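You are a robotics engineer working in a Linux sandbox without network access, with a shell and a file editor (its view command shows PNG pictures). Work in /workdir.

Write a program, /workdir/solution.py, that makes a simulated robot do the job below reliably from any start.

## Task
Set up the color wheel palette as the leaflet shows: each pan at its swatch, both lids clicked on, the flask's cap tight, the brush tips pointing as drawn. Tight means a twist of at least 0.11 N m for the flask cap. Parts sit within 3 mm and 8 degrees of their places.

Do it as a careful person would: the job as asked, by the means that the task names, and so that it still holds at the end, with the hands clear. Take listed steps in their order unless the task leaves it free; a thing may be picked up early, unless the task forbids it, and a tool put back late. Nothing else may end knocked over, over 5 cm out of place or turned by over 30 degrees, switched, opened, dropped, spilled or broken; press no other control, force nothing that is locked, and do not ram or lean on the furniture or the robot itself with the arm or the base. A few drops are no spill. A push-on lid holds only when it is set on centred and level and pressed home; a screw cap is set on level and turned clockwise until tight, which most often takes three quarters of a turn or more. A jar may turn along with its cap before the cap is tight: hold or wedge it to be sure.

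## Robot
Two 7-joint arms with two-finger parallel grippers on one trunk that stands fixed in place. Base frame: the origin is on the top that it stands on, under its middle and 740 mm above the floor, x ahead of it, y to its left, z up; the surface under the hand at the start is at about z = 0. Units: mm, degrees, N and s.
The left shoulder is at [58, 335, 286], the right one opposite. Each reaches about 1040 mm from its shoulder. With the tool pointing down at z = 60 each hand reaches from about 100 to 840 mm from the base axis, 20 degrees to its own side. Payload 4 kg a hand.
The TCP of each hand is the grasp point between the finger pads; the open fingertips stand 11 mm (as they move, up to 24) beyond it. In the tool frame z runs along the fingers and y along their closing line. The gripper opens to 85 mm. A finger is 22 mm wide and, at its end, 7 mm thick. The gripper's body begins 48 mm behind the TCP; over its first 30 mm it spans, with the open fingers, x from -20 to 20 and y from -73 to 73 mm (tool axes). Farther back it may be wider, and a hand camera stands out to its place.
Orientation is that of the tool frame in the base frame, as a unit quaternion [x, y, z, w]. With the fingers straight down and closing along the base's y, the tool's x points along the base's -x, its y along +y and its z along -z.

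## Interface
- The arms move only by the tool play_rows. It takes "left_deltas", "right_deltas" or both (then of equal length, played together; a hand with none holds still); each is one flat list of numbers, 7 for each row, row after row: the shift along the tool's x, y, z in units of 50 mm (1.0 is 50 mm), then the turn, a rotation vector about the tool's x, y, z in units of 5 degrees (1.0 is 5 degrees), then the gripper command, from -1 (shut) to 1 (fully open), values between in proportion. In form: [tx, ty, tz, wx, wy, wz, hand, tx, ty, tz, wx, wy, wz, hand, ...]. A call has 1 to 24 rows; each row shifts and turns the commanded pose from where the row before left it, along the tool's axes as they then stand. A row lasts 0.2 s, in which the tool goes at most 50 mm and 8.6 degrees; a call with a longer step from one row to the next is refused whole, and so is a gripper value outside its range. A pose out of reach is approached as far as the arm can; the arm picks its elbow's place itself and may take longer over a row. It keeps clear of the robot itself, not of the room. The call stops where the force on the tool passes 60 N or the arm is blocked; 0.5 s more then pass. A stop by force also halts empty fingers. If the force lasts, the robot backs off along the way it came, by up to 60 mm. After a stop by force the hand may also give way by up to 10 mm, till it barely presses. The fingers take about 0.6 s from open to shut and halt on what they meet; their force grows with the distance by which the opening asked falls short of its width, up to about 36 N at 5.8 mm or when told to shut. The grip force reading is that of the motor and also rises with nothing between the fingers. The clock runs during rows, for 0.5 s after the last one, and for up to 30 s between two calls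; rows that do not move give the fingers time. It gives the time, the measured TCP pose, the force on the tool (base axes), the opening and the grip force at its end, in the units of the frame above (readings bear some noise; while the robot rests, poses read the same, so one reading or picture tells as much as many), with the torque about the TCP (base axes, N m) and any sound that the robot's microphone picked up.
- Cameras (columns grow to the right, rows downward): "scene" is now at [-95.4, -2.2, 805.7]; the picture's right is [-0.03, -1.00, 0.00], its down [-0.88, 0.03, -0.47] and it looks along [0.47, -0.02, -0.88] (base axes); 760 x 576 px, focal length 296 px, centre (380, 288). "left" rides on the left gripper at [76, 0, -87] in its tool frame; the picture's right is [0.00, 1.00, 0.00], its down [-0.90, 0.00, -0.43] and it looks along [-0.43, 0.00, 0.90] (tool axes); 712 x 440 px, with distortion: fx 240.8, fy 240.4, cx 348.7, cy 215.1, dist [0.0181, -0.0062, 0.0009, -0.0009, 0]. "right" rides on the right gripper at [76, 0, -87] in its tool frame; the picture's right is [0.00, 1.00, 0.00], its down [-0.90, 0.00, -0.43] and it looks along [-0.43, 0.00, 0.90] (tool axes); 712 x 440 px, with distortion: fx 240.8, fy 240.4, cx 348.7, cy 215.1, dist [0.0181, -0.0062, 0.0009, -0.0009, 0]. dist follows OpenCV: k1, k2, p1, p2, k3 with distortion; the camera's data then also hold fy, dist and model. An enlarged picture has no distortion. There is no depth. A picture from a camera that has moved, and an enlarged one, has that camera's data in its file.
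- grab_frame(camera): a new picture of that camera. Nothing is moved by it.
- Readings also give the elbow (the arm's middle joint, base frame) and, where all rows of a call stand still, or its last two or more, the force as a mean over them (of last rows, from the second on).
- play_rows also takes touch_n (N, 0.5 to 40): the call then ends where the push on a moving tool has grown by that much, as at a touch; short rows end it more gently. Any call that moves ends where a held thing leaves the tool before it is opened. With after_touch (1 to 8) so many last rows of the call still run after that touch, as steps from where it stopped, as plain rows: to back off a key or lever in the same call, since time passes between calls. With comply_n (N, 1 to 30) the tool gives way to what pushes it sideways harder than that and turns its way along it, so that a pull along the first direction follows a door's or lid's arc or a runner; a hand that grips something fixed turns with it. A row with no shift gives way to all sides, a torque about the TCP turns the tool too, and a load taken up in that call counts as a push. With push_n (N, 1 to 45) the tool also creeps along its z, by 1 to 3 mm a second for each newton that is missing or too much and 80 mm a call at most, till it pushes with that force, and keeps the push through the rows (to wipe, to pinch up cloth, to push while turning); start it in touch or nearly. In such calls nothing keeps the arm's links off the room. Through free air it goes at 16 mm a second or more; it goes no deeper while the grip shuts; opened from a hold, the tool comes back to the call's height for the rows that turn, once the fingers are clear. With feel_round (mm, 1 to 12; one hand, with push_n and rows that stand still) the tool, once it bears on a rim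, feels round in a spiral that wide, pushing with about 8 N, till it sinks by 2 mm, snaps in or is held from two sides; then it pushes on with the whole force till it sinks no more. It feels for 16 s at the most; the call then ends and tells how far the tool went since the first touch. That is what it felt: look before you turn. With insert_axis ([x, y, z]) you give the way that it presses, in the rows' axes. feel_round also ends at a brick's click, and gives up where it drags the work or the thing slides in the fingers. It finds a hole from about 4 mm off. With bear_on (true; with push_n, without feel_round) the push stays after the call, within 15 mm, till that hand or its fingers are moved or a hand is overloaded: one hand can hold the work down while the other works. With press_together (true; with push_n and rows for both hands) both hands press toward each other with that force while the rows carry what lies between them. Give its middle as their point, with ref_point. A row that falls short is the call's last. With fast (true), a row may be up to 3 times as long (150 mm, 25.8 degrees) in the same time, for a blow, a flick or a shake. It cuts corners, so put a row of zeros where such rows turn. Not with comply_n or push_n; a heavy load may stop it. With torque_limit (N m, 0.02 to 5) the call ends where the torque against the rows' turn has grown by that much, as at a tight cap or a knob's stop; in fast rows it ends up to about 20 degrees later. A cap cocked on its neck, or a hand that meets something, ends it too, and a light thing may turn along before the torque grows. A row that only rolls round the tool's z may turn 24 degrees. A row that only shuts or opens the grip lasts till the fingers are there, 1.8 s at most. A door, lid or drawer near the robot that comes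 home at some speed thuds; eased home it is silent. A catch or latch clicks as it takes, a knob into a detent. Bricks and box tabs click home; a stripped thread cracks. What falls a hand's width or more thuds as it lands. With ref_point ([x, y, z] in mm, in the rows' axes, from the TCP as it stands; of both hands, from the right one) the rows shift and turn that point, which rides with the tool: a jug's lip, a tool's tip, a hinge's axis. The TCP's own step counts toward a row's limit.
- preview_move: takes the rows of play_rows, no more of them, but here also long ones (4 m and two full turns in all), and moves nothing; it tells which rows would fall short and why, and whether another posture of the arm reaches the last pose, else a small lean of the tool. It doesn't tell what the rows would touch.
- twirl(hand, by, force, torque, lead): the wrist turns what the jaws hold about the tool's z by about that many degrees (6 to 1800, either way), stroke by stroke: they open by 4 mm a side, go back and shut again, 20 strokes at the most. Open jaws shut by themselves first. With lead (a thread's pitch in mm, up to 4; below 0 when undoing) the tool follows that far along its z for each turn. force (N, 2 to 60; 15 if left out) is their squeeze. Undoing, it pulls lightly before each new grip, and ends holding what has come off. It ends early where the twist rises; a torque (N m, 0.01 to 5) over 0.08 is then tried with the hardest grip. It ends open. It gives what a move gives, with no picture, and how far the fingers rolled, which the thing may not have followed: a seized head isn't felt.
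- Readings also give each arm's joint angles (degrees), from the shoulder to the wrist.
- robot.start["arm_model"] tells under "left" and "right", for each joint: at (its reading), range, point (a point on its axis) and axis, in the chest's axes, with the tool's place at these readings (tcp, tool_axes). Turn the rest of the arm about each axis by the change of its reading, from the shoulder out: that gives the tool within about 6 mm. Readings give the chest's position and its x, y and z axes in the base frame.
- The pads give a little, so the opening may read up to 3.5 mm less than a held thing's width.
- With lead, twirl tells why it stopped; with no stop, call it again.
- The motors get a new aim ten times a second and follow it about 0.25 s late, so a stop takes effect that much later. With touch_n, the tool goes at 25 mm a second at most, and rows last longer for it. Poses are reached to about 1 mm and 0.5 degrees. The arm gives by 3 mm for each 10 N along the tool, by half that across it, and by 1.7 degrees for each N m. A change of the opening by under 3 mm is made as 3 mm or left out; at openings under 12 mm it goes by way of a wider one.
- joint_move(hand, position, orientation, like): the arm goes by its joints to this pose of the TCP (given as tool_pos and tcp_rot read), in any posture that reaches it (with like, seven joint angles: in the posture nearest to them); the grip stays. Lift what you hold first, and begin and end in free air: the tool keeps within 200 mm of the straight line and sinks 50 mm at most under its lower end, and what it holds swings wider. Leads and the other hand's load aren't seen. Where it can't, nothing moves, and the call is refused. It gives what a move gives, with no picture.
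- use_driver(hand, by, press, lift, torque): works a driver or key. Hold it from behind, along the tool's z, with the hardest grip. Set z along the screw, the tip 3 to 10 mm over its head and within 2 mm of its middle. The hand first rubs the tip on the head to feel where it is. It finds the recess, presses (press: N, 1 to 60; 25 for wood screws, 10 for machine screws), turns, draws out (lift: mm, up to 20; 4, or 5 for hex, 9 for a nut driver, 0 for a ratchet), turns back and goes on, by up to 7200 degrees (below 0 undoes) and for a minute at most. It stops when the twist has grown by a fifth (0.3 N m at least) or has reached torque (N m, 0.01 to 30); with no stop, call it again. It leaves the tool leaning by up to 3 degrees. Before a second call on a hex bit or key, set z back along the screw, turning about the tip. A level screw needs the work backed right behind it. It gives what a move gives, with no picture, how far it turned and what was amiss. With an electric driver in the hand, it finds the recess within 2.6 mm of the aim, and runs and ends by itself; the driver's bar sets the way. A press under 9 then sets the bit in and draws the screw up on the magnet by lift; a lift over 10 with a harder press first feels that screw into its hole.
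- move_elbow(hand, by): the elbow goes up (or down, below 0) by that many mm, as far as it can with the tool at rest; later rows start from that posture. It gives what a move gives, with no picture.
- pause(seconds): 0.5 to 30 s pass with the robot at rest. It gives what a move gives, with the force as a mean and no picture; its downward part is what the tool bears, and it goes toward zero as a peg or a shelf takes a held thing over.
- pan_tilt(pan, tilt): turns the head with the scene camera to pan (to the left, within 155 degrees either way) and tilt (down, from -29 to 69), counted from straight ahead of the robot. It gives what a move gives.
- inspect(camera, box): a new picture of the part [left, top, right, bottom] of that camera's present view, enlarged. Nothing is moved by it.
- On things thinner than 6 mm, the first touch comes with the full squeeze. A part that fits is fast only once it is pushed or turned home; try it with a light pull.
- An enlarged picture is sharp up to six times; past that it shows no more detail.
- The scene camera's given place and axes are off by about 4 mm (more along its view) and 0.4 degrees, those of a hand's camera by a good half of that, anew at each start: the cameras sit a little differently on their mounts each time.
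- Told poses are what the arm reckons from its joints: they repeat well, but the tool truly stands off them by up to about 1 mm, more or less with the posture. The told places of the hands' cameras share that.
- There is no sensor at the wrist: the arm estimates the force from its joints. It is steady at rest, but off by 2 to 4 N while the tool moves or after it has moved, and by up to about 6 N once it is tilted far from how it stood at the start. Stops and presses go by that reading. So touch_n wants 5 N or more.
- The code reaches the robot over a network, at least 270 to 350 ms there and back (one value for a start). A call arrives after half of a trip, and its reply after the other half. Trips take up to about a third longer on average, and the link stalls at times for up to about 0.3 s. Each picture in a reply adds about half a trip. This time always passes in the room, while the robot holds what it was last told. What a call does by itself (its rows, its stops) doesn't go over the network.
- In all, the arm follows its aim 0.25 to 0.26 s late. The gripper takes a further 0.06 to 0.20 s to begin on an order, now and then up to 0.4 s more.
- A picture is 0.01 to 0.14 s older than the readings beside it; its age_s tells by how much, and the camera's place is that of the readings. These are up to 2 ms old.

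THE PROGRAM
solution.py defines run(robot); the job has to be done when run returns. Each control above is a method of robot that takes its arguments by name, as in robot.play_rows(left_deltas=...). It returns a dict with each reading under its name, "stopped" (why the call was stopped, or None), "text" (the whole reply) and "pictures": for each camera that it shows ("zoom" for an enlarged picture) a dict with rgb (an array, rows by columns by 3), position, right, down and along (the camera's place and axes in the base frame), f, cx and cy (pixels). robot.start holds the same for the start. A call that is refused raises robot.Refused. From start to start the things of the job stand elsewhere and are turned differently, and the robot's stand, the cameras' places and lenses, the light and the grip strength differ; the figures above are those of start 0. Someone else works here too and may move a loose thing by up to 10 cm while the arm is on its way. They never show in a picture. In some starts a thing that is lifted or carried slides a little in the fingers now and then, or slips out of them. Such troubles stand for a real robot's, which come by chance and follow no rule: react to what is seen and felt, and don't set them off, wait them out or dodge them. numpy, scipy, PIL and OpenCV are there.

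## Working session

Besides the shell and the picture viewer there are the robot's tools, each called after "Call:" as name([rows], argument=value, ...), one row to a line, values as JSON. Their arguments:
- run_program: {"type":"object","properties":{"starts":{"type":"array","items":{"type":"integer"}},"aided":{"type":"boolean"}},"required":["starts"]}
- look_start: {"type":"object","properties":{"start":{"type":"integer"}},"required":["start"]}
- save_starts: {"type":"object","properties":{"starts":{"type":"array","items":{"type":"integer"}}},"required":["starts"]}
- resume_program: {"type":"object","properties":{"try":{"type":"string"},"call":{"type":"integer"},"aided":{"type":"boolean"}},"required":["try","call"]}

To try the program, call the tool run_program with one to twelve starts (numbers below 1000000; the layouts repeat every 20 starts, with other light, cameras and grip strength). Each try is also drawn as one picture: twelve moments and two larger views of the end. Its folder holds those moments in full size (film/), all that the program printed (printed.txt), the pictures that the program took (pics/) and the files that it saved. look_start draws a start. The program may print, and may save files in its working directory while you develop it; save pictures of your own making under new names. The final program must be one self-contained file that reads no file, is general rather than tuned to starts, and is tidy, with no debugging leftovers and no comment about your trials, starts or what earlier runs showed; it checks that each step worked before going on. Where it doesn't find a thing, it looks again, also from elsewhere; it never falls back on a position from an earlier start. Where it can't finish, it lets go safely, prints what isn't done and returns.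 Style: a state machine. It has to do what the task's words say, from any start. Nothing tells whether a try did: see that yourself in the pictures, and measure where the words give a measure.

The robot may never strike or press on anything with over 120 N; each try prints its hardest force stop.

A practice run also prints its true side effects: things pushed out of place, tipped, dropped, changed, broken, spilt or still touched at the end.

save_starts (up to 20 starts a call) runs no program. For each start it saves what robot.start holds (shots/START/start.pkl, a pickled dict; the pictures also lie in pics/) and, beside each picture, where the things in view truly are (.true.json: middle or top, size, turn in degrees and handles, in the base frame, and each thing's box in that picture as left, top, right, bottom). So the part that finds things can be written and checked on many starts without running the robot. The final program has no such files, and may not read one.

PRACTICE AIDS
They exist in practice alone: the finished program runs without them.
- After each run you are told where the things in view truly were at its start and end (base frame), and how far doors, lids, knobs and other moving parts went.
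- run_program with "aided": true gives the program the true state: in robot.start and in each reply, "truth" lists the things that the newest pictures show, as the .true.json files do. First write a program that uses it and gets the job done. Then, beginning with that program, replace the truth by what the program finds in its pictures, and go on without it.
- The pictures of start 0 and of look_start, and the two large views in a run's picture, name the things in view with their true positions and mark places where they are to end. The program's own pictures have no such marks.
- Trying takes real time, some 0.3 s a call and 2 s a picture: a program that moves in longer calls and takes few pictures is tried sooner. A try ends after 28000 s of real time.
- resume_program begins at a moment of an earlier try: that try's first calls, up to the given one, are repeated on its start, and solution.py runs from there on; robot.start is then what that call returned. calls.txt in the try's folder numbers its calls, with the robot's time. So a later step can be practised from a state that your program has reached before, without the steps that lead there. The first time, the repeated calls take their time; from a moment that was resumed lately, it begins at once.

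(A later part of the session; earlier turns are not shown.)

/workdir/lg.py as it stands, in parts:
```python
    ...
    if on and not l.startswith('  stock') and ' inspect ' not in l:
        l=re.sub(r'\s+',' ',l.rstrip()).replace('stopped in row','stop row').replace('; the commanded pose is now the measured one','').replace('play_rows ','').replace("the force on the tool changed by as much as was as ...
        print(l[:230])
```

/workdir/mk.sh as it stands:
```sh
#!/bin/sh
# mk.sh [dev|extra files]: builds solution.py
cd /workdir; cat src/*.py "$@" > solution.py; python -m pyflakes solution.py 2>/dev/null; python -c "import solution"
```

Call:
run_program(starts=[72,73], aided=true)

```text
start 72: the program ran to its end; ended at 673 s after 313 calls; force stops 0; side effects: none; picture: runs/023_start72/film.png
truly, at the start (base frame, mm): lemon whole pan middle [302.0, 247.0, 12.0], turned 4.0 degrees; ochre whole pan middle [240.0, 247.0, 12.0], turned 3.0 degrees; orange whole pan middle [426.0, 247.0, 12.0], turned -3.0 degrees; scarlet whole pan middle [426.0, 195.0, 12.0], turned -6.0 degrees; rose whole pan middle [364.0, 180.0, 12.0], turned 0.0 degrees; violet whole pan middle [293.0, 310.0, 12.0], turned 137.0 degrees; ultramarine whole pan middle [346.0, 257.0, 12.0], turned 90.0 degrees; turquoise whole pan middle [240.0, 195.0, 12.0], turned 5.0 degrees; sap green whole pan middle [302.0, 195.0, 12.0], turned 0.0 degrees; umber whole pan middle [240.0, 299.0, 12.0], turned 4.0 degrees; gray whole pan middle [426.0, 299.0, 12.0], turned 1.0 degrees; black whole pan middle [364.0, 299.0, 12.0], turned 2.0 degrees; dipper cup middle [156.0, -219.0, 12.0], turned 145.0 degrees; dipper cup middle [168.0, -360.0, 12.0], turned -64.0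 degrees; square water flask middle [383.0, -220.0, 33.0], turned -87.0 degrees; red travel brush middle [445.0, -253.0, 23.0], turned -163.0 degrees
truly, at the end (base frame, mm): lemon whole pan middle [302.0, 247.0, 12.0], turned 4.0 degrees; ochre whole pan middle [416.0, -21.0, 29.0], turned -30.0 degrees; orange whole pan middle [384.0, -54.0, 29.0], turned -60.0 degrees; scarlet whole pan middle [340.0, -65.0, 29.0], turned 90.0 degrees; rose whole pan middle [364.0, 180.0, 12.0], turned 0.0 degrees; violet whole pan middle [293.0, 310.0, 12.0], turned 137.0 degrees; ultramarine whole pan middle [346.0, 257.0, 12.0], turned 90.0 degrees; turquoise whole pan middle [240.0, 195.0, 12.0], turned 5.0 degrees; sap green whole pan middle [302.0, 195.0, 12.0], turned 0.0 degrees; umber whole pan middle [240.0, 299.0, 12.0], turned 4.0 degrees; gray whole pan middle [426.0, 299.0, 12.0], turned 1.0 degrees; black whole pan middle [364.0, 299.0, 12.0], turned 2.0 degrees; dipper cup middle [168.0, -360.0, 12.0], turned -64.0 degrees; square water flask middle [341.0, 23.0, 50.0], turned -90.0 degrees; red travel brush middle [329.0, -118.0, 35.0], turned 52.0 degrees; green travel brush middle [331.0, -148.0, 35.0], turned 21.0 degrees
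scarlet pan, drag: it is drawn into the open
orange pan, drag: it is drawn into the open
ochre pan, drag: it is drawn into the open
left cup, drag: it is drawn into the open
left cup's lid, drag: it is drawn into the open
flask's cap, drag: it is drawn into the open
green brush, drag: it is drawn into the open
red brush, drag: it is drawn into the open
Not done: lemon pan, turquoise pan, ultramarine pan, violet pan, rose pan, black pan, gray pan, umber pan, sap green pan, right cup, right cup's lid.

start 73: the program ran to its end; ended at 770 s after 323 calls; force stops 0; side effects: none; picture: runs/023_start73/film.png
truly, at the start (base frame, mm): lemon whole pan middle [302.0, 297.0, 12.0], turned 4.0 degrees; ochre whole pan middle [224.0, 295.0, 12.0], turned 103.0 degrees; orange whole pan middle [426.0, 297.0, 12.0], turned -3.0 degrees; scarlet whole pan middle [426.0, 245.0, 12.0], turned -6.0 degrees; rose whole pan middle [364.0, 245.0, 12.0], turned 0.0 degrees; violet whole pan middle [197.0, 428.0, 6.0], turned -118.0 degrees; ultramarine whole pan middle [364.0, 297.0, 12.0], turned 0.0 degrees; turquoise whole pan middle [240.0, 245.0, 12.0], turned 5.0 degrees; sap green whole pan middle [302.0, 245.0, 12.0], turned 0.0 degrees; umber whole pan middle [240.0, 349.0, 12.0], turned 4.0 degrees; gray whole pan middle [426.0, 349.0, 12.0], turned 1.0 degrees; black whole pan middle [370.0, 357.0, 12.0], turned 138.0 degrees; dipper cup middle [140.0, -164.0, 12.0], turned -91.0 degrees; dipper cup middle [246.0, -297.0, 18.0], turned 6.0 degrees; square water flask middle [383.0, -170.0, 33.0], turned -87.0 degrees; red travel brush middle [445.0, -203.0, 23.0], turned -158.0 degrees
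truly, at the end (base frame, mm): lemon whole pan middle [302.0, 297.0, 12.0], turned 4.0 degrees; ochre whole pan middle [416.0, 29.0, 29.0], turned 150.0 degrees; orange whole pan middle [384.0, -4.0, 29.0], turned -60.0 degrees; scarlet whole pan middle [340.0, -16.0, 29.0], turned 90.0 degrees; rose whole pan middle [364.0, 245.0, 12.0], turned 0.0 degrees; violet whole pan middle [197.0, 428.0, 6.0], turned -118.0 degrees; ultramarine whole pan middle [364.0, 297.0, 12.0], turned 0.0 degrees; turquoise whole pan middle [240.0, 245.0, 12.0], turned 5.0 degrees; sap green whole pan middle [302.0, 245.0, 12.0], turned 0.0 degrees; umber whole pan middle [240.0, 349.0, 12.0], turned 4.0 degrees; gray whole pan middle [426.0, 349.0, 12.0], turned 1.0 degrees; black whole pan middle [370.0, 357.0, 12.0], turned 138.0 degrees; dipper cup middle [246.0, -297.0, 18.0], turned 6.0 degrees; square water flask middle [340.0, 73.0, 50.0], turned -90.0 degrees; red travel brush middle [329.0, -68.0, 35.0], turned 46.0 degrees; green travel brush middle [330.0, -98.0, 35.0], turned 89.0 degrees
scarlet pan, drag: the fingers did not meet it
orange pan, drag: it is drawn into the open
ochre pan, drag: it is drawn into the open
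left cup, drag: it is drawn into the open
left cup's lid, drag: it is drawn into the open
flask's cap, drag: it is drawn into the open
green brush, drag: it is drawn into the open
red brush, drag: it is drawn into the open
Not done: lemon pan, turquoise pan, ultramarine pan, violet pan, rose pan, black pan, gray pan, umber pan, sap green pan, right cup, right cup's lid.
```

```bash
cd /workdir; for r in 023_start72 023_start73; do echo $r; grep -A12 "^== DRAG" runs/$r/log.txt | grep -v "stock\|inspect" | cut -c1-200 | sed 's/; the commanded pose is now the measured one//' | head -100; done | head -150
```

```text
023_start72
== DRAG scarlet pan (real 39 cpu 12)
   #26 play_rows l n5  p[423.7, 194.8, 48.7] F[0.0, 0.8, -0.4] w0.0 t55 
   #27 play_rows l n10 {'touch_n': 7.0} p[425.2, 194.1, 41.5] F[-0.4, 0.7, 1.0] w0.0 t57 stopped in row 7 (left hand): the force on the tool changed by as much as was asked; the commanded pose now lie
   #28 play_rows l n9 {'push_n': 8.0} p[449.9, 193.3, 41.2] F[-3.3, 0.6, 6.6] w0.0 t60 
!! SETBACK DRAG it is drawn into the open
   #29 play_rows l n4  p[449.3, 194.2, 160.9] F[0.8, -1.3, -0.5] w0.0 t61 
   #30 play_rows l n1  p[449.5, 194.3, 160.7] F[0.6, -1.3, -0.1] w85.2 t63 
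== SEARCH scarlet pan (real 45 cpu 12)
   #31 joint_move l n0  p[375.5, 250.0, 220.3] F[0.3, 1.0, -0.1] w85.2 t69 
--
== DRAG orange pan (real 78 cpu 17)
   #58 play_rows l n5  p[425.2, 247.2, 48.4] F[0.2, -1.0, 1.3] w0.0 t112 
   #59 play_rows l n10 {'touch_n': 7.0} p[425.9, 246.8, 41.4] F[-0.3, -0.5, 2.1] w0.0 t114 stopped in row 7 (left hand): the force on the tool changed by as much as was asked; the commanded pose now l
   #60 play_rows l n9 {'push_n': 8.0} p[439.1, 226.4, 41.2] F[-1.1, 2.4, 7.8] w0.0 t117 
!! SETBACK DRAG it is drawn into the open
   #61 play_rows l n4  p[438.5, 225.5, 161.8] F[0.3, 0.4, 0.3] w0.0 t119 
   #62 play_rows l n1  p[438.8, 225.3, 161.7] F[0.8, 0.5, 0.5] w84.7 t120 
== SEARCH orange pan (real 84 cpu 17)
   #63 joint_move l n0  p[375.4, 150.1, 219.8] F[0.2, -0.4, -0.1] w84.7 t130 
--
== DRAG ochre pan (real 111 cpu 20)
   #90 play_rows l n6  p[245.4, 237.5, 47.6] F[0.6, -1.2, 0.8] w0.0 t168 
   #91 play_rows l n11 {'touch_n': 7.0} p[244.7, 239.7, 43.4] F[0.3, -0.2, 1.4] w0.0 t170 stopped in row 5 (left hand): the force on the tool changed by as much as was asked; the commanded pose now li
   #92 play_rows l n9 {'push_n': 8.0} p[220.5, 239.2, 43.3] F[2.9, 1.1, 6.3] w0.0 t173 
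!! SETBACK DRAG it is drawn into the open
   #93 play_rows l n4  p[219.1, 240.5, 160.9] F[0.8, -0.1, 0.5] w0.0 t174 
   #94 play_rows l n1  p[219.1, 240.5, 160.7] F[0.5, -0.2, 0.8] w85.2 t176 
== SEARCH ochre pan (real 116 cpu 20)
   #95 joint_move l n0  p[299.9, 249.7, 219.7] F[1.0, -1.4, 1.5] w85.2 t186 
--
== DRAG left cup (real 143 cpu 23)
   #122 play_rows l n5  p[155.0, -219.5, 56.6] F[0.7, 0.4, 0.5] w0.0 t222 
   #123 play_rows l n17 {'touch_n': 7.0} p[155.5, -220.1, 28.5] F[1.6, 0.0, 1.0] w0.0 t226 stopped in row 17 (left hand): the force on the tool changed by as much as was asked; the commanded pose now 
   #124 play_rows l n9 {'push_n': 8.0} p[134.0, -221.3, 28.5] F[4.0, -0.6, 8.0] w0.0 t229 
!! SETBACK DRAG it is drawn into the open
   #125 play_rows l n4  p[130.7, -219.1, 158.4] F[-0.3, -0.3, 0.4] w0.0 t230 
   #126 play_rows l n1  p[130.4, -219.6, 158.3] F[-0.3, -0.1, 1.1] w85.2 t232 
== SEARCH left cup (real 151 cpu 23)
   #127 joint_move l n0  p[150.3, -50.0, 220.0] F[0.6, -0.6, -0.8] w85.2 t239 
--
== DRAG left cup's lid (real 196 cpu 26)
   #158 play_rows r n5  p[310.5, -220.4, 50.1] F[-0.8, 0.3, 0.4] w0.0 t308 
   #159 play_rows r n10 {'touch_n': 7.0} p[311.3, -221.2, 40.3] F[0.8, 0.0, 0.8] w0.0 t310 stopped in row 8 (right hand): the force on the tool changed by as much as was asked; the commanded pose now 
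   #160 play_rows r n9 {'push_n': 8.0} p[298.4, -241.5, 40.3] F[-0.9, 1.9, 6.0] w0.0 t312 
!! SETBACK DRAG it is drawn into the open
   #161 play_rows r n4  p[297.2, -243.6, 162.0] F[-0.2, 0.4, 0.7] w0.0 t314 
   #162 play_rows r n1  p[297.7, -243.4, 162.7] F[-0.1, -0.2, 1.3] w85.2 t316 
== SEARCH left cup's lid (real 201 cpu 26)
   #163 joint_move r n0  p[374.9, -249.6, 220.1] F[-0.9, -1.6, -0.3] w85.2 t318 
--
== DRAG flask's cap (real 262 cpu 32)
   #216 play_rows r n5  p[407.6, -326.1, 52.7] F[-0.8, -0.6, -0.6] w0.0 t404 
   #217 play_rows r n11 {'touch_n': 7.0} p[407.6, -326.0, 43.9] F[-0.5, -2.0, 1.5] w0.0 t406 stopped in row 7 (right hand): the force on the tool changed by as much as was asked; the commanded pose no
   #218 play_rows r n9 {'push_n': 8.0} p[386.4, -326.0, 43.7] F[4.3, -0.3, 7.6] w0.0 t408 
!! SETBACK DRAG it is drawn into the open
   #219 play_rows r n4  p[382.6, -326.3, 160.2] F[-0.2, 0.7, -0.8] w0.0 t411 
   #220 play_rows r n1  p[382.5, -326.3, 160.1] F[-0.1, 0.7, -0.7] w85.2 t413 
== SEARCH flask's cap (real 269 cpu 32)
   #221 joint_move r n0  p[375.6, -250.0, 220.0] F[-1.2, -2.1, 1.3] w85.2 t424 
--
== DRAG green brush (real 379 cpu 36)
   #251 play_rows r n5  p[485.4, -236.4, 59.5] F[0.2, -0.6, 1.5] w0.0 t567 
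   #252 play_rows r n9 {'touch_n': 7.0} p[486.3, -235.2, 51.8] F[0.0, 1.3, -0.8] w0.0 t570 stopped in row 7 (right hand): the force on the tool changed by as much as was asked; the commanded pose now 
   #253 play_rows r n9 {'push_n': 8.0} p[487.1, -258.3, 51.5] F[-0.8, 4.6, 7.7] w0.0 t572 
!! SETBACK DRAG it is drawn into the open
   #254 play_rows r n4  p[485.3, -261.0, 161.1] F[1.3, 0.2, -2.4] w0.0 t574 
   #255 play_rows r n1  p[485.3, -260.7, 160.7] F[1.4, 0.4, -2.5] w85.2 t576 
== SEARCH green brush (real 385 cpu 36)
   #256 joint_move r n0  p[375.3, -249.7, 220.3] F[-1.8, -0.8, 0.2] w85.2 t581 
--
== DRAG red brush (real 409 cpu 40)
   #283 play_rows r n5  p[444.6, -234.6, 60.6] F[-0.1, 1.1, -0.6] w0.0 t622 
   #284 play_rows r n9 {'touch_n': 7.0} p[445.3, -234.9, 51.7] F[0.0, 0.2, 0.2] w0.0 t624 stopped in row 7 (right hand): the force on the tool changed by as much as was asked; the commanded pose now l
   #285 play_rows r n9 {'push_n': 8.0} p[445.0, -257.7, 51.8] F[-1.7, 4.9, 5.1] w0.0 t627 
!! SETBACK DRAG it is drawn into the open
   #286 play_rows r n4  p[443.9, -260.2, 160.6] F[-1.0, -1.6, -0.5] w0.0 t629 
   #287 play_rows r n1  p[444.0, -260.1, 160.3] F[-1.0, -1.5, -0.6] w85.2 t631 
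== SEARCH red brush (real 415 cpu 40)
   #288 joint_move r n0  p[450.8, -350.4, 220.2] F[-0.3, 0.2, -1.4] w85.2 t634 
023_start73
== DRAG scarlet pan (real 47 cpu 12)
   #26 play_rows l n5  p[424.8, 246.1, 48.0] F[0.2, 0.5, 0.7] w0.0 t71 
   #27 play_rows l n10 {'touch_n': 7.0} p[425.2, 246.9, 29.8] F[1.0, 1.6, 2.1] w0.0 t74 
!! SETBACK DRAG the fingers did not meet it
== RECOVER scarlet pan (real 50 cpu 12)
   #28 play_rows l n1  p[425.0, 247.2, 30.1] F[0.9, 2.0, 1.9] w7.5 t75 
   #29 play_rows l n4  p[424.7, 245.9, 164.1] F[0.5, 1.7, 0.1] w8.1 t77 
   #30 play_rows l n1  p[424.9, 245.9, 163.7] F[0.7, 1.1, 0.3] w85.2 t79 
== SEARCH scarlet pan (real 52 cpu 12)
   #31 joint_move l n0  p[374.9, 149.9, 220.1] F[0.2, -0.8, 0.2] w85.2 t93 
--
== DRAG orange pan (real 93 cpu 17)
   #61 play_rows l n5  p[425.7, 297.7, 49.4] F[0.4, 1.0, 0.3] w0.0 t148 
   #62 play_rows l n10 {'touch_n': 7.0} p[425.2, 297.3, 40.5] F[1.1, 0.3, 1.0] w0.0 t150 stopped in row 7 (left hand): the force on the tool changed by as much as was asked; the commanded pose now lie
   #63 play_rows l n9 {'push_n': 8.0} p[446.5, 285.7, 40.6] F[-2.9, 2.3, 7.9] w0.0 t153 
!! SETBACK DRAG it is drawn into the open
   #64 play_rows l n4  p[446.2, 285.2, 161.5] F[0.5, 0.8, 0.8] w0.0 t154 
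   #65 play_rows l n1  p[446.3, 284.9, 161.7] F[1.0, 0.3, 0.8] w85.2 t156 
== SEARCH orange pan (real 99 cpu 17)
   #66 joint_move l n0  p[375.1, 350.0, 220.6] F[-0.2, 0.8, 0.6] w85.2 t161 
--
== DRAG ochre pan (real 127 cpu 22)
   #93 play_rows l n6  p[234.1, 295.7, 48.0] F[0.2, 1.4, 1.5] w0.0 t204 
   #94 play_rows l n11 {'touch_n': 7.0} p[231.8, 296.0, 43.1] F[0.7, 1.0, 1.7] w0.0 t206 stopped in row 6 (left hand): the force on the tool changed by as much as was asked; the commanded pose now lie
   #95 play_rows l n9 {'push_n': 8.0} p[208.8, 295.4, 43.0] F[2.8, 0.4, 8.5] w0.0 t208 
!! SETBACK DRAG it is drawn into the open
   #96 play_rows l n4  p[207.2, 295.6, 160.8] F[0.8, 0.5, -1.0] w0.0 t210 
   #97 play_rows l n1  p[207.5, 295.7, 161.8] F[0.2, 0.5, -1.2] w85.2 t212 
== SEARCH ochre pan (real 133 cpu 22)
   #98 joint_move l n0  p[300.1, 249.8, 219.7] F[-0.4, 1.1, -0.1] w85.2 t214 
--
== DRAG left cup (real 164 cpu 29)
   #125 play_rows l n5  p[139.5, -162.6, 56.2] F[1.2, 0.5, 1.0] w0.0 t258 
   #126 play_rows l n17 {'touch_n': 7.0} p[140.3, -163.1, 27.6] F[1.2, 1.5, 1.7] w0.0 t262 stopped in row 17 (left hand): the force on the tool changed by as much as was asked; the commanded pose now 
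   #127 play_rows l n9 {'push_n': 8.0} p[121.4, -176.3, 27.5] F[2.9, 2.7, 8.2] w0.0 t265 
!! SETBACK DRAG it is drawn into the open
   #128 play_rows l n4  p[119.4, -175.8, 160.5] F[0.2, -0.1, -0.3] w0.0 t266 
   #129 play_rows l n1  p[119.6, -175.8, 160.0] F[0.4, -0.1, -0.5] w85.2 t268 
== SEARCH left cup (real 173 cpu 29)
   #130 joint_move l n0  p[149.7, -50.4, 219.9] F[0.9, 1.0, -0.2] w85.2 t276 
--
== DRAG left cup's lid (real 216 cpu 34)
   #159 play_rows l n5  p[297.2, -175.3, 49.6] F[0.5, 0.7, -0.1] w0.0 t339 
   #160 play_rows l n10 {'touch_n': 7.0} p[298.0, -174.3, 40.2] F[-0.5, 1.8, 0.8] w0.0 t342 stopped in row 8 (left hand): the force on the tool changed by as much as was asked; the commanded pose now 
   #161 play_rows l n9 {'push_n': 8.0} p[276.3, -176.2, 39.8] F[4.3, 1.3, 7.8] w0.0 t344 
!! SETBACK DRAG it is drawn into the open
   #162 play_rows l n4  p[273.3, -174.5, 158.8] F[0.3, 1.2, -0.3] w0.0 t346 
   #163 play_rows l n1  p[273.3, -174.6, 159.1] F[0.3, 1.3, -0.5] w85.2 t348 
== SEARCH left cup's lid (real 225 cpu 34)
   #164 joint_move l n0  p[299.6, -49.6, 220.3] F[0.0, -0.1, -0.5] w85.2 t354 
--
== DRAG flask's cap (real 292 cpu 41)
   #221 play_rows r n5  p[403.5, -276.7, 51.6] F[-1.0, 0.2, -0.4] w0.0 t453 
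   #222 play_rows r n11 {'touch_n': 7.0} p[403.3, -277.3, 43.8] F[-0.2, 0.0, -0.5] w0.0 t456 stopped in row 7 (right hand): the force on the tool changed by as much as was asked; the commanded pose no
   #223 play_rows r n9 {'push_n': 8.0} p[384.2, -288.0, 43.5] F[3.6, 1.7, 6.9] w0.0 t458 
!! SETBACK DRAG it is drawn into the open
   #224 play_rows r n4  p[381.1, -290.0, 160.3] F[-0.7, 0.5, -1.7] w0.0 t460 
   #225 play_rows r n1  p[381.4, -289.5, 161.0] F[-0.7, -0.1, -1.2] w85.2 t462 
== SEARCH flask's cap (real 298 cpu 41)
   #226 joint_move r n0  p[300.4, -350.4, 220.2] F[-0.5, 1.8, -2.4] w85.2 t468 
--
== DRAG green brush (real 396 cpu 46)
   #258 play_rows l n5  p[485.3, -184.1, 59.7] F[0.5, 1.1, 1.1] w0.0 t620 
   #259 play_rows l n9 {'touch_n': 7.0} p[486.3, -184.3, 51.3] F[-0.4, 1.1, 2.4] w0.0 t622 stopped in row 8 (left hand): the force on the tool changed by as much as was asked; the commanded pose now l
   #260 play_rows l n9 {'push_n': 8.0} p[486.9, -208.2, 51.4] F[0.3, 5.9, 8.1] w0.0 t625 
!! SETBACK DRAG it is drawn into the open
   #261 play_rows l n4  p[485.0, -209.4, 159.0] F[0.9, 0.5, -1.0] w0.0 t626 
   #262 play_rows l n1  p[485.2, -209.4, 158.6] F[0.4, 0.4, -0.6] w85.2 t628 
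== SEARCH green brush (real 401 cpu 46)
```

```bash
cd /workdir; for r in 023_start72 023_start73; do echo $r; grep  "  plan" runs/$r/log.txt | cut -c1-260 | sed 's/ q \[.*\] to/ to/' | sed 's/  */ /g' | cut -c1-190; done
```

```text
023_start72
 plan DRAG left pan [436. 198.17 6.01] yaw 173.8 tilt 0.0 agr 0.99 odd 0.05 vs scarlet wh [10. 3.2 -0.5] lean 0 w 0/14 spin 0 h 6 to [461. 198.17 6.01] yaw 173.8 tilt 0.0 face [0. 0. 0.]
 plan DRAG left pan [424.72 193.75 5.87] yaw 173.8 tilt 0.0 agr 1.00 odd 0.01 vs scarlet wh [-1.3 -1.2 -0.6] lean -0 w 0/14 spin 0 h 6 to [449.72 193.75 5.87] yaw 173.8 tilt 0.0 face [0. 0. 
 plan SEAT left pan [448.78 192.63 5.72] yaw 173.7 tilt 0.0 agr 1.00 odd 0.05 vs scarlet wh [-1.2 -1.4 -0.8] lean -0 w 20/34 spin 96 h 50 q [-22. 42. -67. 104. 43. 65. 126.] 
 plan SEAT left pan [448.78 192.63 5.72] yaw 173.7 tilt 0.0 agr 1.00 odd 0.04 vs scarlet wh [-1.2 -1.4 -0.8] lean -0 w 20/34 spin 96 h 50 q [-22. 42. -67. 104. 43. 65. 126.] 
 plan DRAG left pan [424.62 245.91 5.87] yaw 177.2 tilt 0.0 agr 0.99 odd 0.04 vs orange who [-1.4 -1.1 -0.6] lean -0 w 0/14 spin 0 h 6 to [437.12 224.26 5.87] yaw 177.2 tilt 0.0 face [0. 0. 
 plan DRAG left pan [424.65 246.1 5.87] yaw 177.1 tilt 0.0 agr 1.00 odd 0.03 vs orange who [-1.3 -0.9 -0.6] lean 0 w 0/14 spin 0 h 6 to [437.15 224.44 5.87] yaw 177.1 tilt 0.0 face [0. 0. 0.
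 plan SEAT left pan [438.04 226.37 5.81] yaw 176.7 tilt 0.0 agr 1.00 odd 0.03 vs orange who [-1. -0.6 -0.7] lean -0 w 20/34 spin -57 h 50 q [-29. 40. -69. 108. 42. 63. -53.] 
 plan SEAT left pan [438.04 226.37 5.81] yaw 176.7 tilt 0.0 agr 1.00 odd 0.04 vs orange who [-1. -0.6 -0.7] lean -0 w 20/34 spin -57 h 50 q [-29. 40. -69. 108. 42. 63. -53.] 
 plan DRAG left pan [248.91 251.3 6.01] yaw 3.2 tilt 0.0 agr 1.00 odd 0.14 vs ochre whol [ 8.9 4.3 -0.5] lean -20 w 0/14 spin 0 h 6 to [223.91 251.3 6.01] yaw 3.2 tilt 0.0 face [0. 0. 0.]
 plan DRAG left pan [238.89 247.14 5.85] yaw 3.2 tilt 0.0 agr 1.00 odd 0.05 vs ochre whol [-1.1 0.1 -0.6] lean -20 w 0/14 spin 0 h 6 to [213.89 247.14 5.85] yaw 3.2 tilt 0.0 face [0. 0. 0.]
 plan SEAT left pan [216.59 246.12 5.96] yaw 3.2 tilt 0.0 agr 0.99 odd 0.09 vs ochre whol [-1.4 -0.9 -0.5] lean 20 w 20/34 spin -33 h 50 q [-37. 37. -73. 121. 24. 66. 126.] 
 plan SEAT left pan [216.59 246.12 5.96] yaw 3.2 tilt 0.0 agr 1.00 odd 0.09 vs ochre whol [-1.4 -0.9 -0.5] lean 20 w 20/34 spin -33 h 50 q [-37. 37. -73. 121. 24. 66. 126.] 
 plan DRAG left cup [ 161.4 -216.08 -0.02] yaw 39.3 tilt 0.0 agr 0.93 odd 0.15 vs dipper cup [ 5.4 2.9 -0. ] lean -0 w 0/14 spin 0 h -0 to [ 136.4 -216.08 -0.02] yaw 39.3 tilt 0.0 face [0. 0
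 plan DRAG left cup [ 154.64 -219.48 -0.12] yaw 28.9 tilt 0.0 agr 0.92 odd 0.11 vs dipper cup [-1.4 -0.5 -0.1] lean -0 w 0/14 spin 0 h -0 to [ 129.64 -219.48 -0.12] yaw 28.9 tilt 0.0 face [0
 plan SEAT right cup [ 132.71 -220.93 -0.31] yaw 88.8 tilt 0.0 agr 0.91 odd 0.11 vs dipper cup [-1.3 -0.9 -0.3] lean 30 w 36/50 spin 1 h 50 q [-22. 42. -71. 120. 20. 71. 126.] 
 plan SEAT right cup [ 132.71 -220.93 -0.31] yaw 88.8 tilt 0.0 agr 0.99 odd 0.11 vs dipper cup [-1.3 -0.9 -0.3] lean 30 w 36/50 spin 1 h 50 q [-22. 42. -71. 120. 20. 71. 126.] 
 plan DRAG left lid [ 318.46 -217.84 6. ] yaw 45.4 tilt 0.0 agr 0.97 odd 0.05 lean 0 w 0/14 spin 0 h 6 to [ 305.96 -239.49 6. ] yaw 45.4 tilt 0.0 face [0. 0. 0.]
 plan DRAG right lid [ 311.2 -220.94 5.98] yaw 164.9 tilt 0.0 agr 0.98 odd 0.06 lean 0 w 0/14 spin 0 h 6 to [ 298.7 -242.59 5.98] yaw 164.9 tilt 0.0 face [0. 0. 0.]
 plan SEAT right lid [ 302.37 -235.53 5.99] yaw 135.4 tilt 0.0 agr 0.96 odd 0.04 lean -0 w 42/56 spin 14 h 59 q [-42. 30. -85. 129. 38. 54. 129.] 
 plan SEAT right lid [ 302.37 -235.53 5.99] yaw 135.4 tilt 0.0 agr 0.98 odd 0.04 lean -0 w 42/56 spin 14 h 59 q [-42. 30. -85. 129. 38. 54. 129.] 
 plan SEAT right flask [ 382.9 -220.4 5.86] yaw 3.0 tilt 0.1 agr 0.86 odd 0.08 vs square wat [-0.1 -0.4 -0.6] lean -0 w 38/52 spin -3 h 64 q [-30. 33. -70. 117. 38. 57. 34.] 
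 plan SEAT right flask [ 382.9 -220.4 5.86] yaw 3.0 tilt 0.1 agr 0.99 odd 0.07 vs square wat [-0.1 -0.4 -0.6] lean -0 w 38/52 spin -3 h 64 q [-30. 33. -70. 117. 38. 57. 34.] 
 plan DRAG right cap [ 412.58 -326.02 6.01] yaw 169.9 tilt 0.0 agr 0.97 odd 0.12 lean -0 w 0/14 spin 0 h 6 to [ 387.58 -326.02 6.01] yaw 169.9 tilt 0.0 face [0. 0. 0.]
 plan DRAG right cap [ 406.58 -327.1 6.02] yaw 55.8 tilt 0.0 agr 0.91 odd 0.06 lean 0 w 0/14 spin 0 h 6 to [ 381.58 -327.1 6.02] yaw 55.8 tilt 0.0 face [0. 0. 0.]
 plan SEAT right cap [ 388.13 -326.42 5.99] yaw 44.7 tilt 0.0 agr 1.00 odd 0.02 lean -0 w 28/42 spin 15 h 88 q [ -51. 34. -74. 119. 40. 58. -119.] 
 plan SEAT right cap [ 388. -326.53 6.04] yaw 146.3 tilt 0.0 agr 0.93 odd 0.02 lean -0 w 28/42 spin 4 h 88 q [-51. 34. -74. 119. 40. 58. -97.] 
 plan DRAG right brush [ 484.22 -235.17 18.56] yaw -90.2 tilt 0.0 agr 0.99 odd 0.03 lean 0 w 0/14 spin 0 h 19 to [ 484.22 -260.17 18.56] yaw -90.2 tilt 0.0 face [0. 0. 0.]
 plan DRAG right brush [ 484.47 -235.73 17.67] yaw -90.1 tilt 0.0 agr 1.00 odd 0.02 lean 0 w 0/14 spin 0 h 18 to [ 484.47 -260.73 17.67] yaw -90.1 tilt 0.0 face [0. 0. 0.]
 plan SEAT right brush [ 484.94 -249.48 18.34] yaw -90.1 tilt 0.0 agr 1.00 odd 0.02 lean -0 w 10/24 spin 90 h 50 q [-29. 43. -66. 100. 43. 66. 40.] 
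 plan SEAT right brush [ 484.94 -249.48 18.34] yaw -90.1 tilt 0.0 agr 1.00 odd 0.02 lean -0 w 10/24 spin 90 h 50 q [-29. 43. -66. 100. 43. 66. 40.] 
 plan DRAG right brush [ 444.52 -235.19 19.02] yaw -90.1 tilt 0.0 agr 1.00 odd 0.01 vs red travel [-0.5 17.8 0.8] lean 0 w 0/14 spin 0 h 19 to [ 444.52 -260.19 19.02] yaw -90.1 tilt 0.0 face
 plan DRAG right brush [ 444.52 -235.19 19.02] yaw -90.1 tilt 0.0 agr 1.00 odd 0.01 vs red travel [-0.5 17.8 0.8] lean 0 w 0/14 spin 0 h 19 to [ 444.52 -260.19 19.02] yaw -90.1 tilt 0.0 face
 plan SEAT right brush [ 445.22 -250.63 18.59] yaw -90.1 tilt 0.0 agr 1.00 odd 0.00 vs red travel [-0.8 18.4 0.4] lean -0 w 10/24 spin 90 h 52 q [-32. 40. -68. 107. 42. 63. 37.] 
 plan SEAT right brush [ 445.22 -250.63 18.59] yaw -90.1 tilt 0.0 agr 1.00 odd 0.00 vs red travel [-0.8 18.4 0.4] lean -0 w 10/24 spin 90 h 52 q [-32. 40. -68. 107. 42. 63. 37.] 
023_start73
 plan DRAG left pan [418.6 249.13 6. ] yaw 174.4 tilt 0.0 agr 0.99 odd 0.06 vs scarlet wh [-7.4 4.1 -0.5] lean 0 w 0/14 spin 0 h 6 to [443.6 249.13 6. ] yaw 174.4 tilt 0.0 face [0. 0. 0.]
 plan DRAG left pan [424.94 245.84 5.79] yaw 173.9 tilt 0.0 agr 1.00 odd 0.10 vs scarlet wh [-1.1 0.8 -0.7] lean -0 w 0/14 spin 0 h 6 to [449.94 245.84 5.79] yaw 173.9 tilt 0.0 face [0. 0. 0
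 plan SEAT left pan [474.99 232.31 5.75] yaw 177.1 tilt 0.0 agr 1.00 odd 0.10 vs scarlet wh [-1. 0.3 -0.7] lean -0 w 20/28 spin 93 h 50 q [-27. 43. -67. 101. 43. 66. 130.] 
 plan SEAT left pan [474.99 232.31 5.75] yaw 177.1 tilt 0.0 agr 1.00 odd 0.12 vs scarlet wh [-1. 0.3 -0.7] lean -0 w 20/28 spin 93 h 50 q [-27. 43. -67. 101. 43. 66. 130.] 
 plan DRAG left pan [425.18 297.81 5.78] yaw 177.2 tilt 0.0 agr 1.00 odd 0.13 vs orange who [-0.8 0.8 -0.7] lean 0 w 0/14 spin 0 h 6 to [446.83 285.31 5.78] yaw 177.2 tilt 0.0 face [0. 0. 0.
 plan DRAG left pan [424.62 297.55 5.87] yaw 177.2 tilt 0.0 agr 1.00 odd 0.11 vs orange who [-1.4 0.6 -0.6] lean 0 w 0/14 spin 0 h 6 to [446.27 285.05 5.87] yaw 177.2 tilt 0.0 face [0. 0. 0.
 plan SEAT left pan [444.55 286.07 5.81] yaw 177.0 tilt 0.0 agr 1.00 odd 0.13 vs orange who [-1.4 0.1 -0.7] lean -0 w 20/34 spin -57 h 50 q [-38. 39. -69. 109. 42. 62. 135.] 
 plan SEAT left pan [444.55 286.07 5.81] yaw 177.0 tilt 0.0 agr 1.00 odd 0.12 vs orange who [-1.4 0.1 -0.7] lean -0 w 20/34 spin -57 h 50 q [-38. 39. -69. 109. 42. 62. 135.] 
 plan DRAG left pan [215.51 298.4 6.01] yaw 103.1 tilt 0.0 agr 0.98 odd 0.07 vs ochre whol [-8.5 3.4 -0.5] lean 20 w 0/14 spin 0 h 6 to [190.51 298.4 6.01] yaw 103.1 tilt 0.0 face [0. 0. 0.]
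 plan DRAG left pan [222.86 295.37 5.86] yaw 102.7 tilt 0.0 agr 1.00 odd 0.12 vs ochre whol [-1.1 0.4 -0.6] lean 20 w 0/14 spin 0 h 6 to [197.86 295.37 5.86] yaw 102.7 tilt 0.0 face [0. 0. 0
 plan SEAT left pan [199.24 293.05 3.26] yaw 88.6 tilt 22.0 agr 0.96 odd 0.29 vs ochre whol [-0.8 0.1 -0.6] lean 50 w 32/46 spin 61 h 50 q [-39. 42. -69. 116. 25. 76. 137.] 
 plan SEAT left pan [199.24 293.05 3.26] yaw 88.6 tilt 22.0 agr 1.00 odd 0.27 vs ochre whol [-0.8 0.1 -0.6] lean 50 w 32/46 spin 61 h 50 q [-39. 42. -69. 116. 25. 76. 137.] 
 plan DRAG left cup [ 134.22 -164.18 0.03] yaw 44.2 tilt 0.0 agr 0.93 odd 0.22 vs dipper cup [-5.8 -0.2 0. ] lean -0 w 0/14 spin 0 h 0 to [ 112.57 -176.68 0.03] yaw 44.2 tilt 0.0 face [0. 0.
 plan DRAG left cup [ 140.21 -163.31 -0.27] yaw 135.8 tilt 0.0 agr 0.90 odd 0.26 vs dipper cup [ 0.2 0.7 -0.3] lean -0 w 0/14 spin 0 h -0 to [ 118.55 -175.81 -0.27] yaw 135.8 tilt 0.0 face [
 plan SEAT right cup [ 119.52 -175.75 -0.22] yaw 133.8 tilt 0.0 agr 0.90 odd 0.28 vs dipper cup [-0.5 0.2 -0.2] lean 20 w 36/50 spin -14 h 50 q [ 11. 36. -72. 121. 25. 68. 134.] 
 plan SEAT right cup [ 119.52 -175.75 -0.22] yaw 133.8 tilt 0.0 agr 1.00 odd 0.25 vs dipper cup [-0.5 0.2 -0.2] lean 20 w 36/50 spin -14 h 50 q [ 11. 36. -72. 121. 25. 68. 134.] 
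 plan DRAG left lid [ 292.82 -175.03 6.02] yaw 134.4 tilt 0.0 agr 0.95 odd 0.05 lean 0 w 0/14 spin 0 h 6 to [ 267.82 -175.03 6.02] yaw 134.4 tilt 0.0 face [0. 0. 0.]
 plan DRAG left lid [ 297.65 -174.96 6.04] yaw 1.8 tilt 0.0 agr 0.94 odd 0.06 lean 0 w 0/14 spin 0 h 6 to [ 272.65 -174.96 6.04] yaw 1.8 tilt 0.0 face [0. 0. 0.]
 plan SEAT right lid [ 278.33 -175.71 5.95] yaw 90.5 tilt 0.0 agr 0.93 odd 0.05 lean -0 w 42/56 spin -1 h 59 q [-26. 31. -84. 128. 38. 55. 149.] 
 plan SEAT right lid [ 278.33 -175.71 5.95] yaw 90.5 tilt 0.0 agr 0.96 odd 0.05 lean -0 w 42/56 spin -1 h 59 q [-26. 31. -84. 128. 38. 55. 149.] 
 plan SEAT right flask [ 382.03 -169.42 5.49] yaw -177.2 tilt 0.1 agr 0.93 odd 0.12 vs square wat [-1. 0.6 -1. ] lean -0 w 38/52 spin -3 h 64 q [-20. 35. -69. 113. 39. 59. 26.] 
 plan SEAT right flask [ 382.03 -169.42 5.49] yaw -177.2 tilt 0.1 agr 0.98 odd 0.11 vs square wat [-1. 0.6 -1. ] lean -0 w 38/52 spin -3 h 64 q [-20. 35. -69. 113. 39. 59. 26.] 
 plan DRAG right cap [ 400.64 -275.5 6.01] yaw 41.7 tilt 0.0 agr 0.92 odd 0.22 lean -0 w 0/14 spin 0 h 6 to [ 378.99 -288. 6.01] yaw 41.7 tilt 0.0 face [0. 0. 0.]
 plan DRAG right cap [ 402.77 -276.31 6.08] yaw 55.7 tilt 0.0 agr 0.91 odd 0.20 lean 0 w 0/14 spin 0 h 6 to [ 381.12 -288.81 6.08] yaw 55.7 tilt 0.0 face [0. 0. 0.]
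 plan SEAT right cap [ 388.12 -284.36 6. ] yaw 179.9 tilt 0.0 agr 0.89 odd 0.17 lean -0 w 28/42 spin 0 h 88 q [-43. 34. -74. 118. 40. 58. 69.] 
 plan SEAT right cap [ 388.12 -284.36 6. ] yaw 179.9 tilt 0.0 agr 0.96 odd 0.17 lean -0 w 28/42 spin 0 h 88 q [-43. 34. -74. 118. 40. 58. 69.] 
 plan DRAG left brush [ 484.08 -185.23 18.9 ] yaw -90.1 tilt 0.0 agr 0.98 odd 0.09 lean 0 w 0/14 spin 0 h 19 to [ 484.08 -210.23 18.9 ] yaw -90.1 tilt 0.0 face [0. 0. 0.]
 plan DRAG left brush [ 484.95 -184.3 17.17] yaw -90.2 tilt 0.0 agr 1.00 odd 0.12 lean 0 w 0/14 spin 0 h 17 to [ 484.95 -209.3 17.17] yaw -90.2 tilt 0.0 face [0. 0. 0.]
 plan SEAT right brush [ 484.42 -195.75 18. ] yaw -90.1 tilt 0.0 agr 0.94 odd 0.19 lean -0 w 10/24 spin 90 h 50 q [-21. 44. -65. 98. 44. 67. 33.] 
 plan SEAT right brush [ 484.42 -195.75 18. ] yaw -90.1 tilt 0.0 agr 1.00 odd 0.17 lean -0 w 10/24 spin 90 h 50 q [-21. 44. -65. 98. 44. 67. 33.] 
 plan DRAG left brush [ 444.27 -183.63 18.87] yaw -90.1 tilt 0.0 agr 1.00 odd 0.01 vs red travel [-0.7 19.4 0.7] lean 0 w 0/14 spin 0 h 19 to [ 444.27 -208.63 18.87] yaw -90.1 tilt 0.0 face 
 plan DRAG left brush [ 444.27 -183.63 18.87] yaw -90.1 tilt 0.0 agr 1.00 odd 0.02 vs red travel [-0.7 19.4 0.7] lean 0 w 0/14 spin 0 h 19 to [ 444.27 -208.63 18.87] yaw -90.1 tilt 0.0 face 
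 plan SEAT right brush [ 444.12 -200.06 18.49] yaw -90.2 tilt 0.0 agr 1.00 odd 0.01 vs red travel [-0.9 18.9 0.3] lean -0 w 10/24 spin 90 h 52 q [-24. 41. -67. 105. 42. 64. 30.] 
 plan SEAT right brush [ 444.12 -200.06 18.49] yaw -90.2 tilt 0.0 agr 1.00 odd 0.01 vs red travel [-0.9 18.9 0.3] lean -0 w 10/24 spin 90 h 52 q [-24. 41. -67. 105. 42. 64. 30.] 
```

```bash
cd /workdir; ./mk.sh dev.py inj.py
```

```text
(no output)
```

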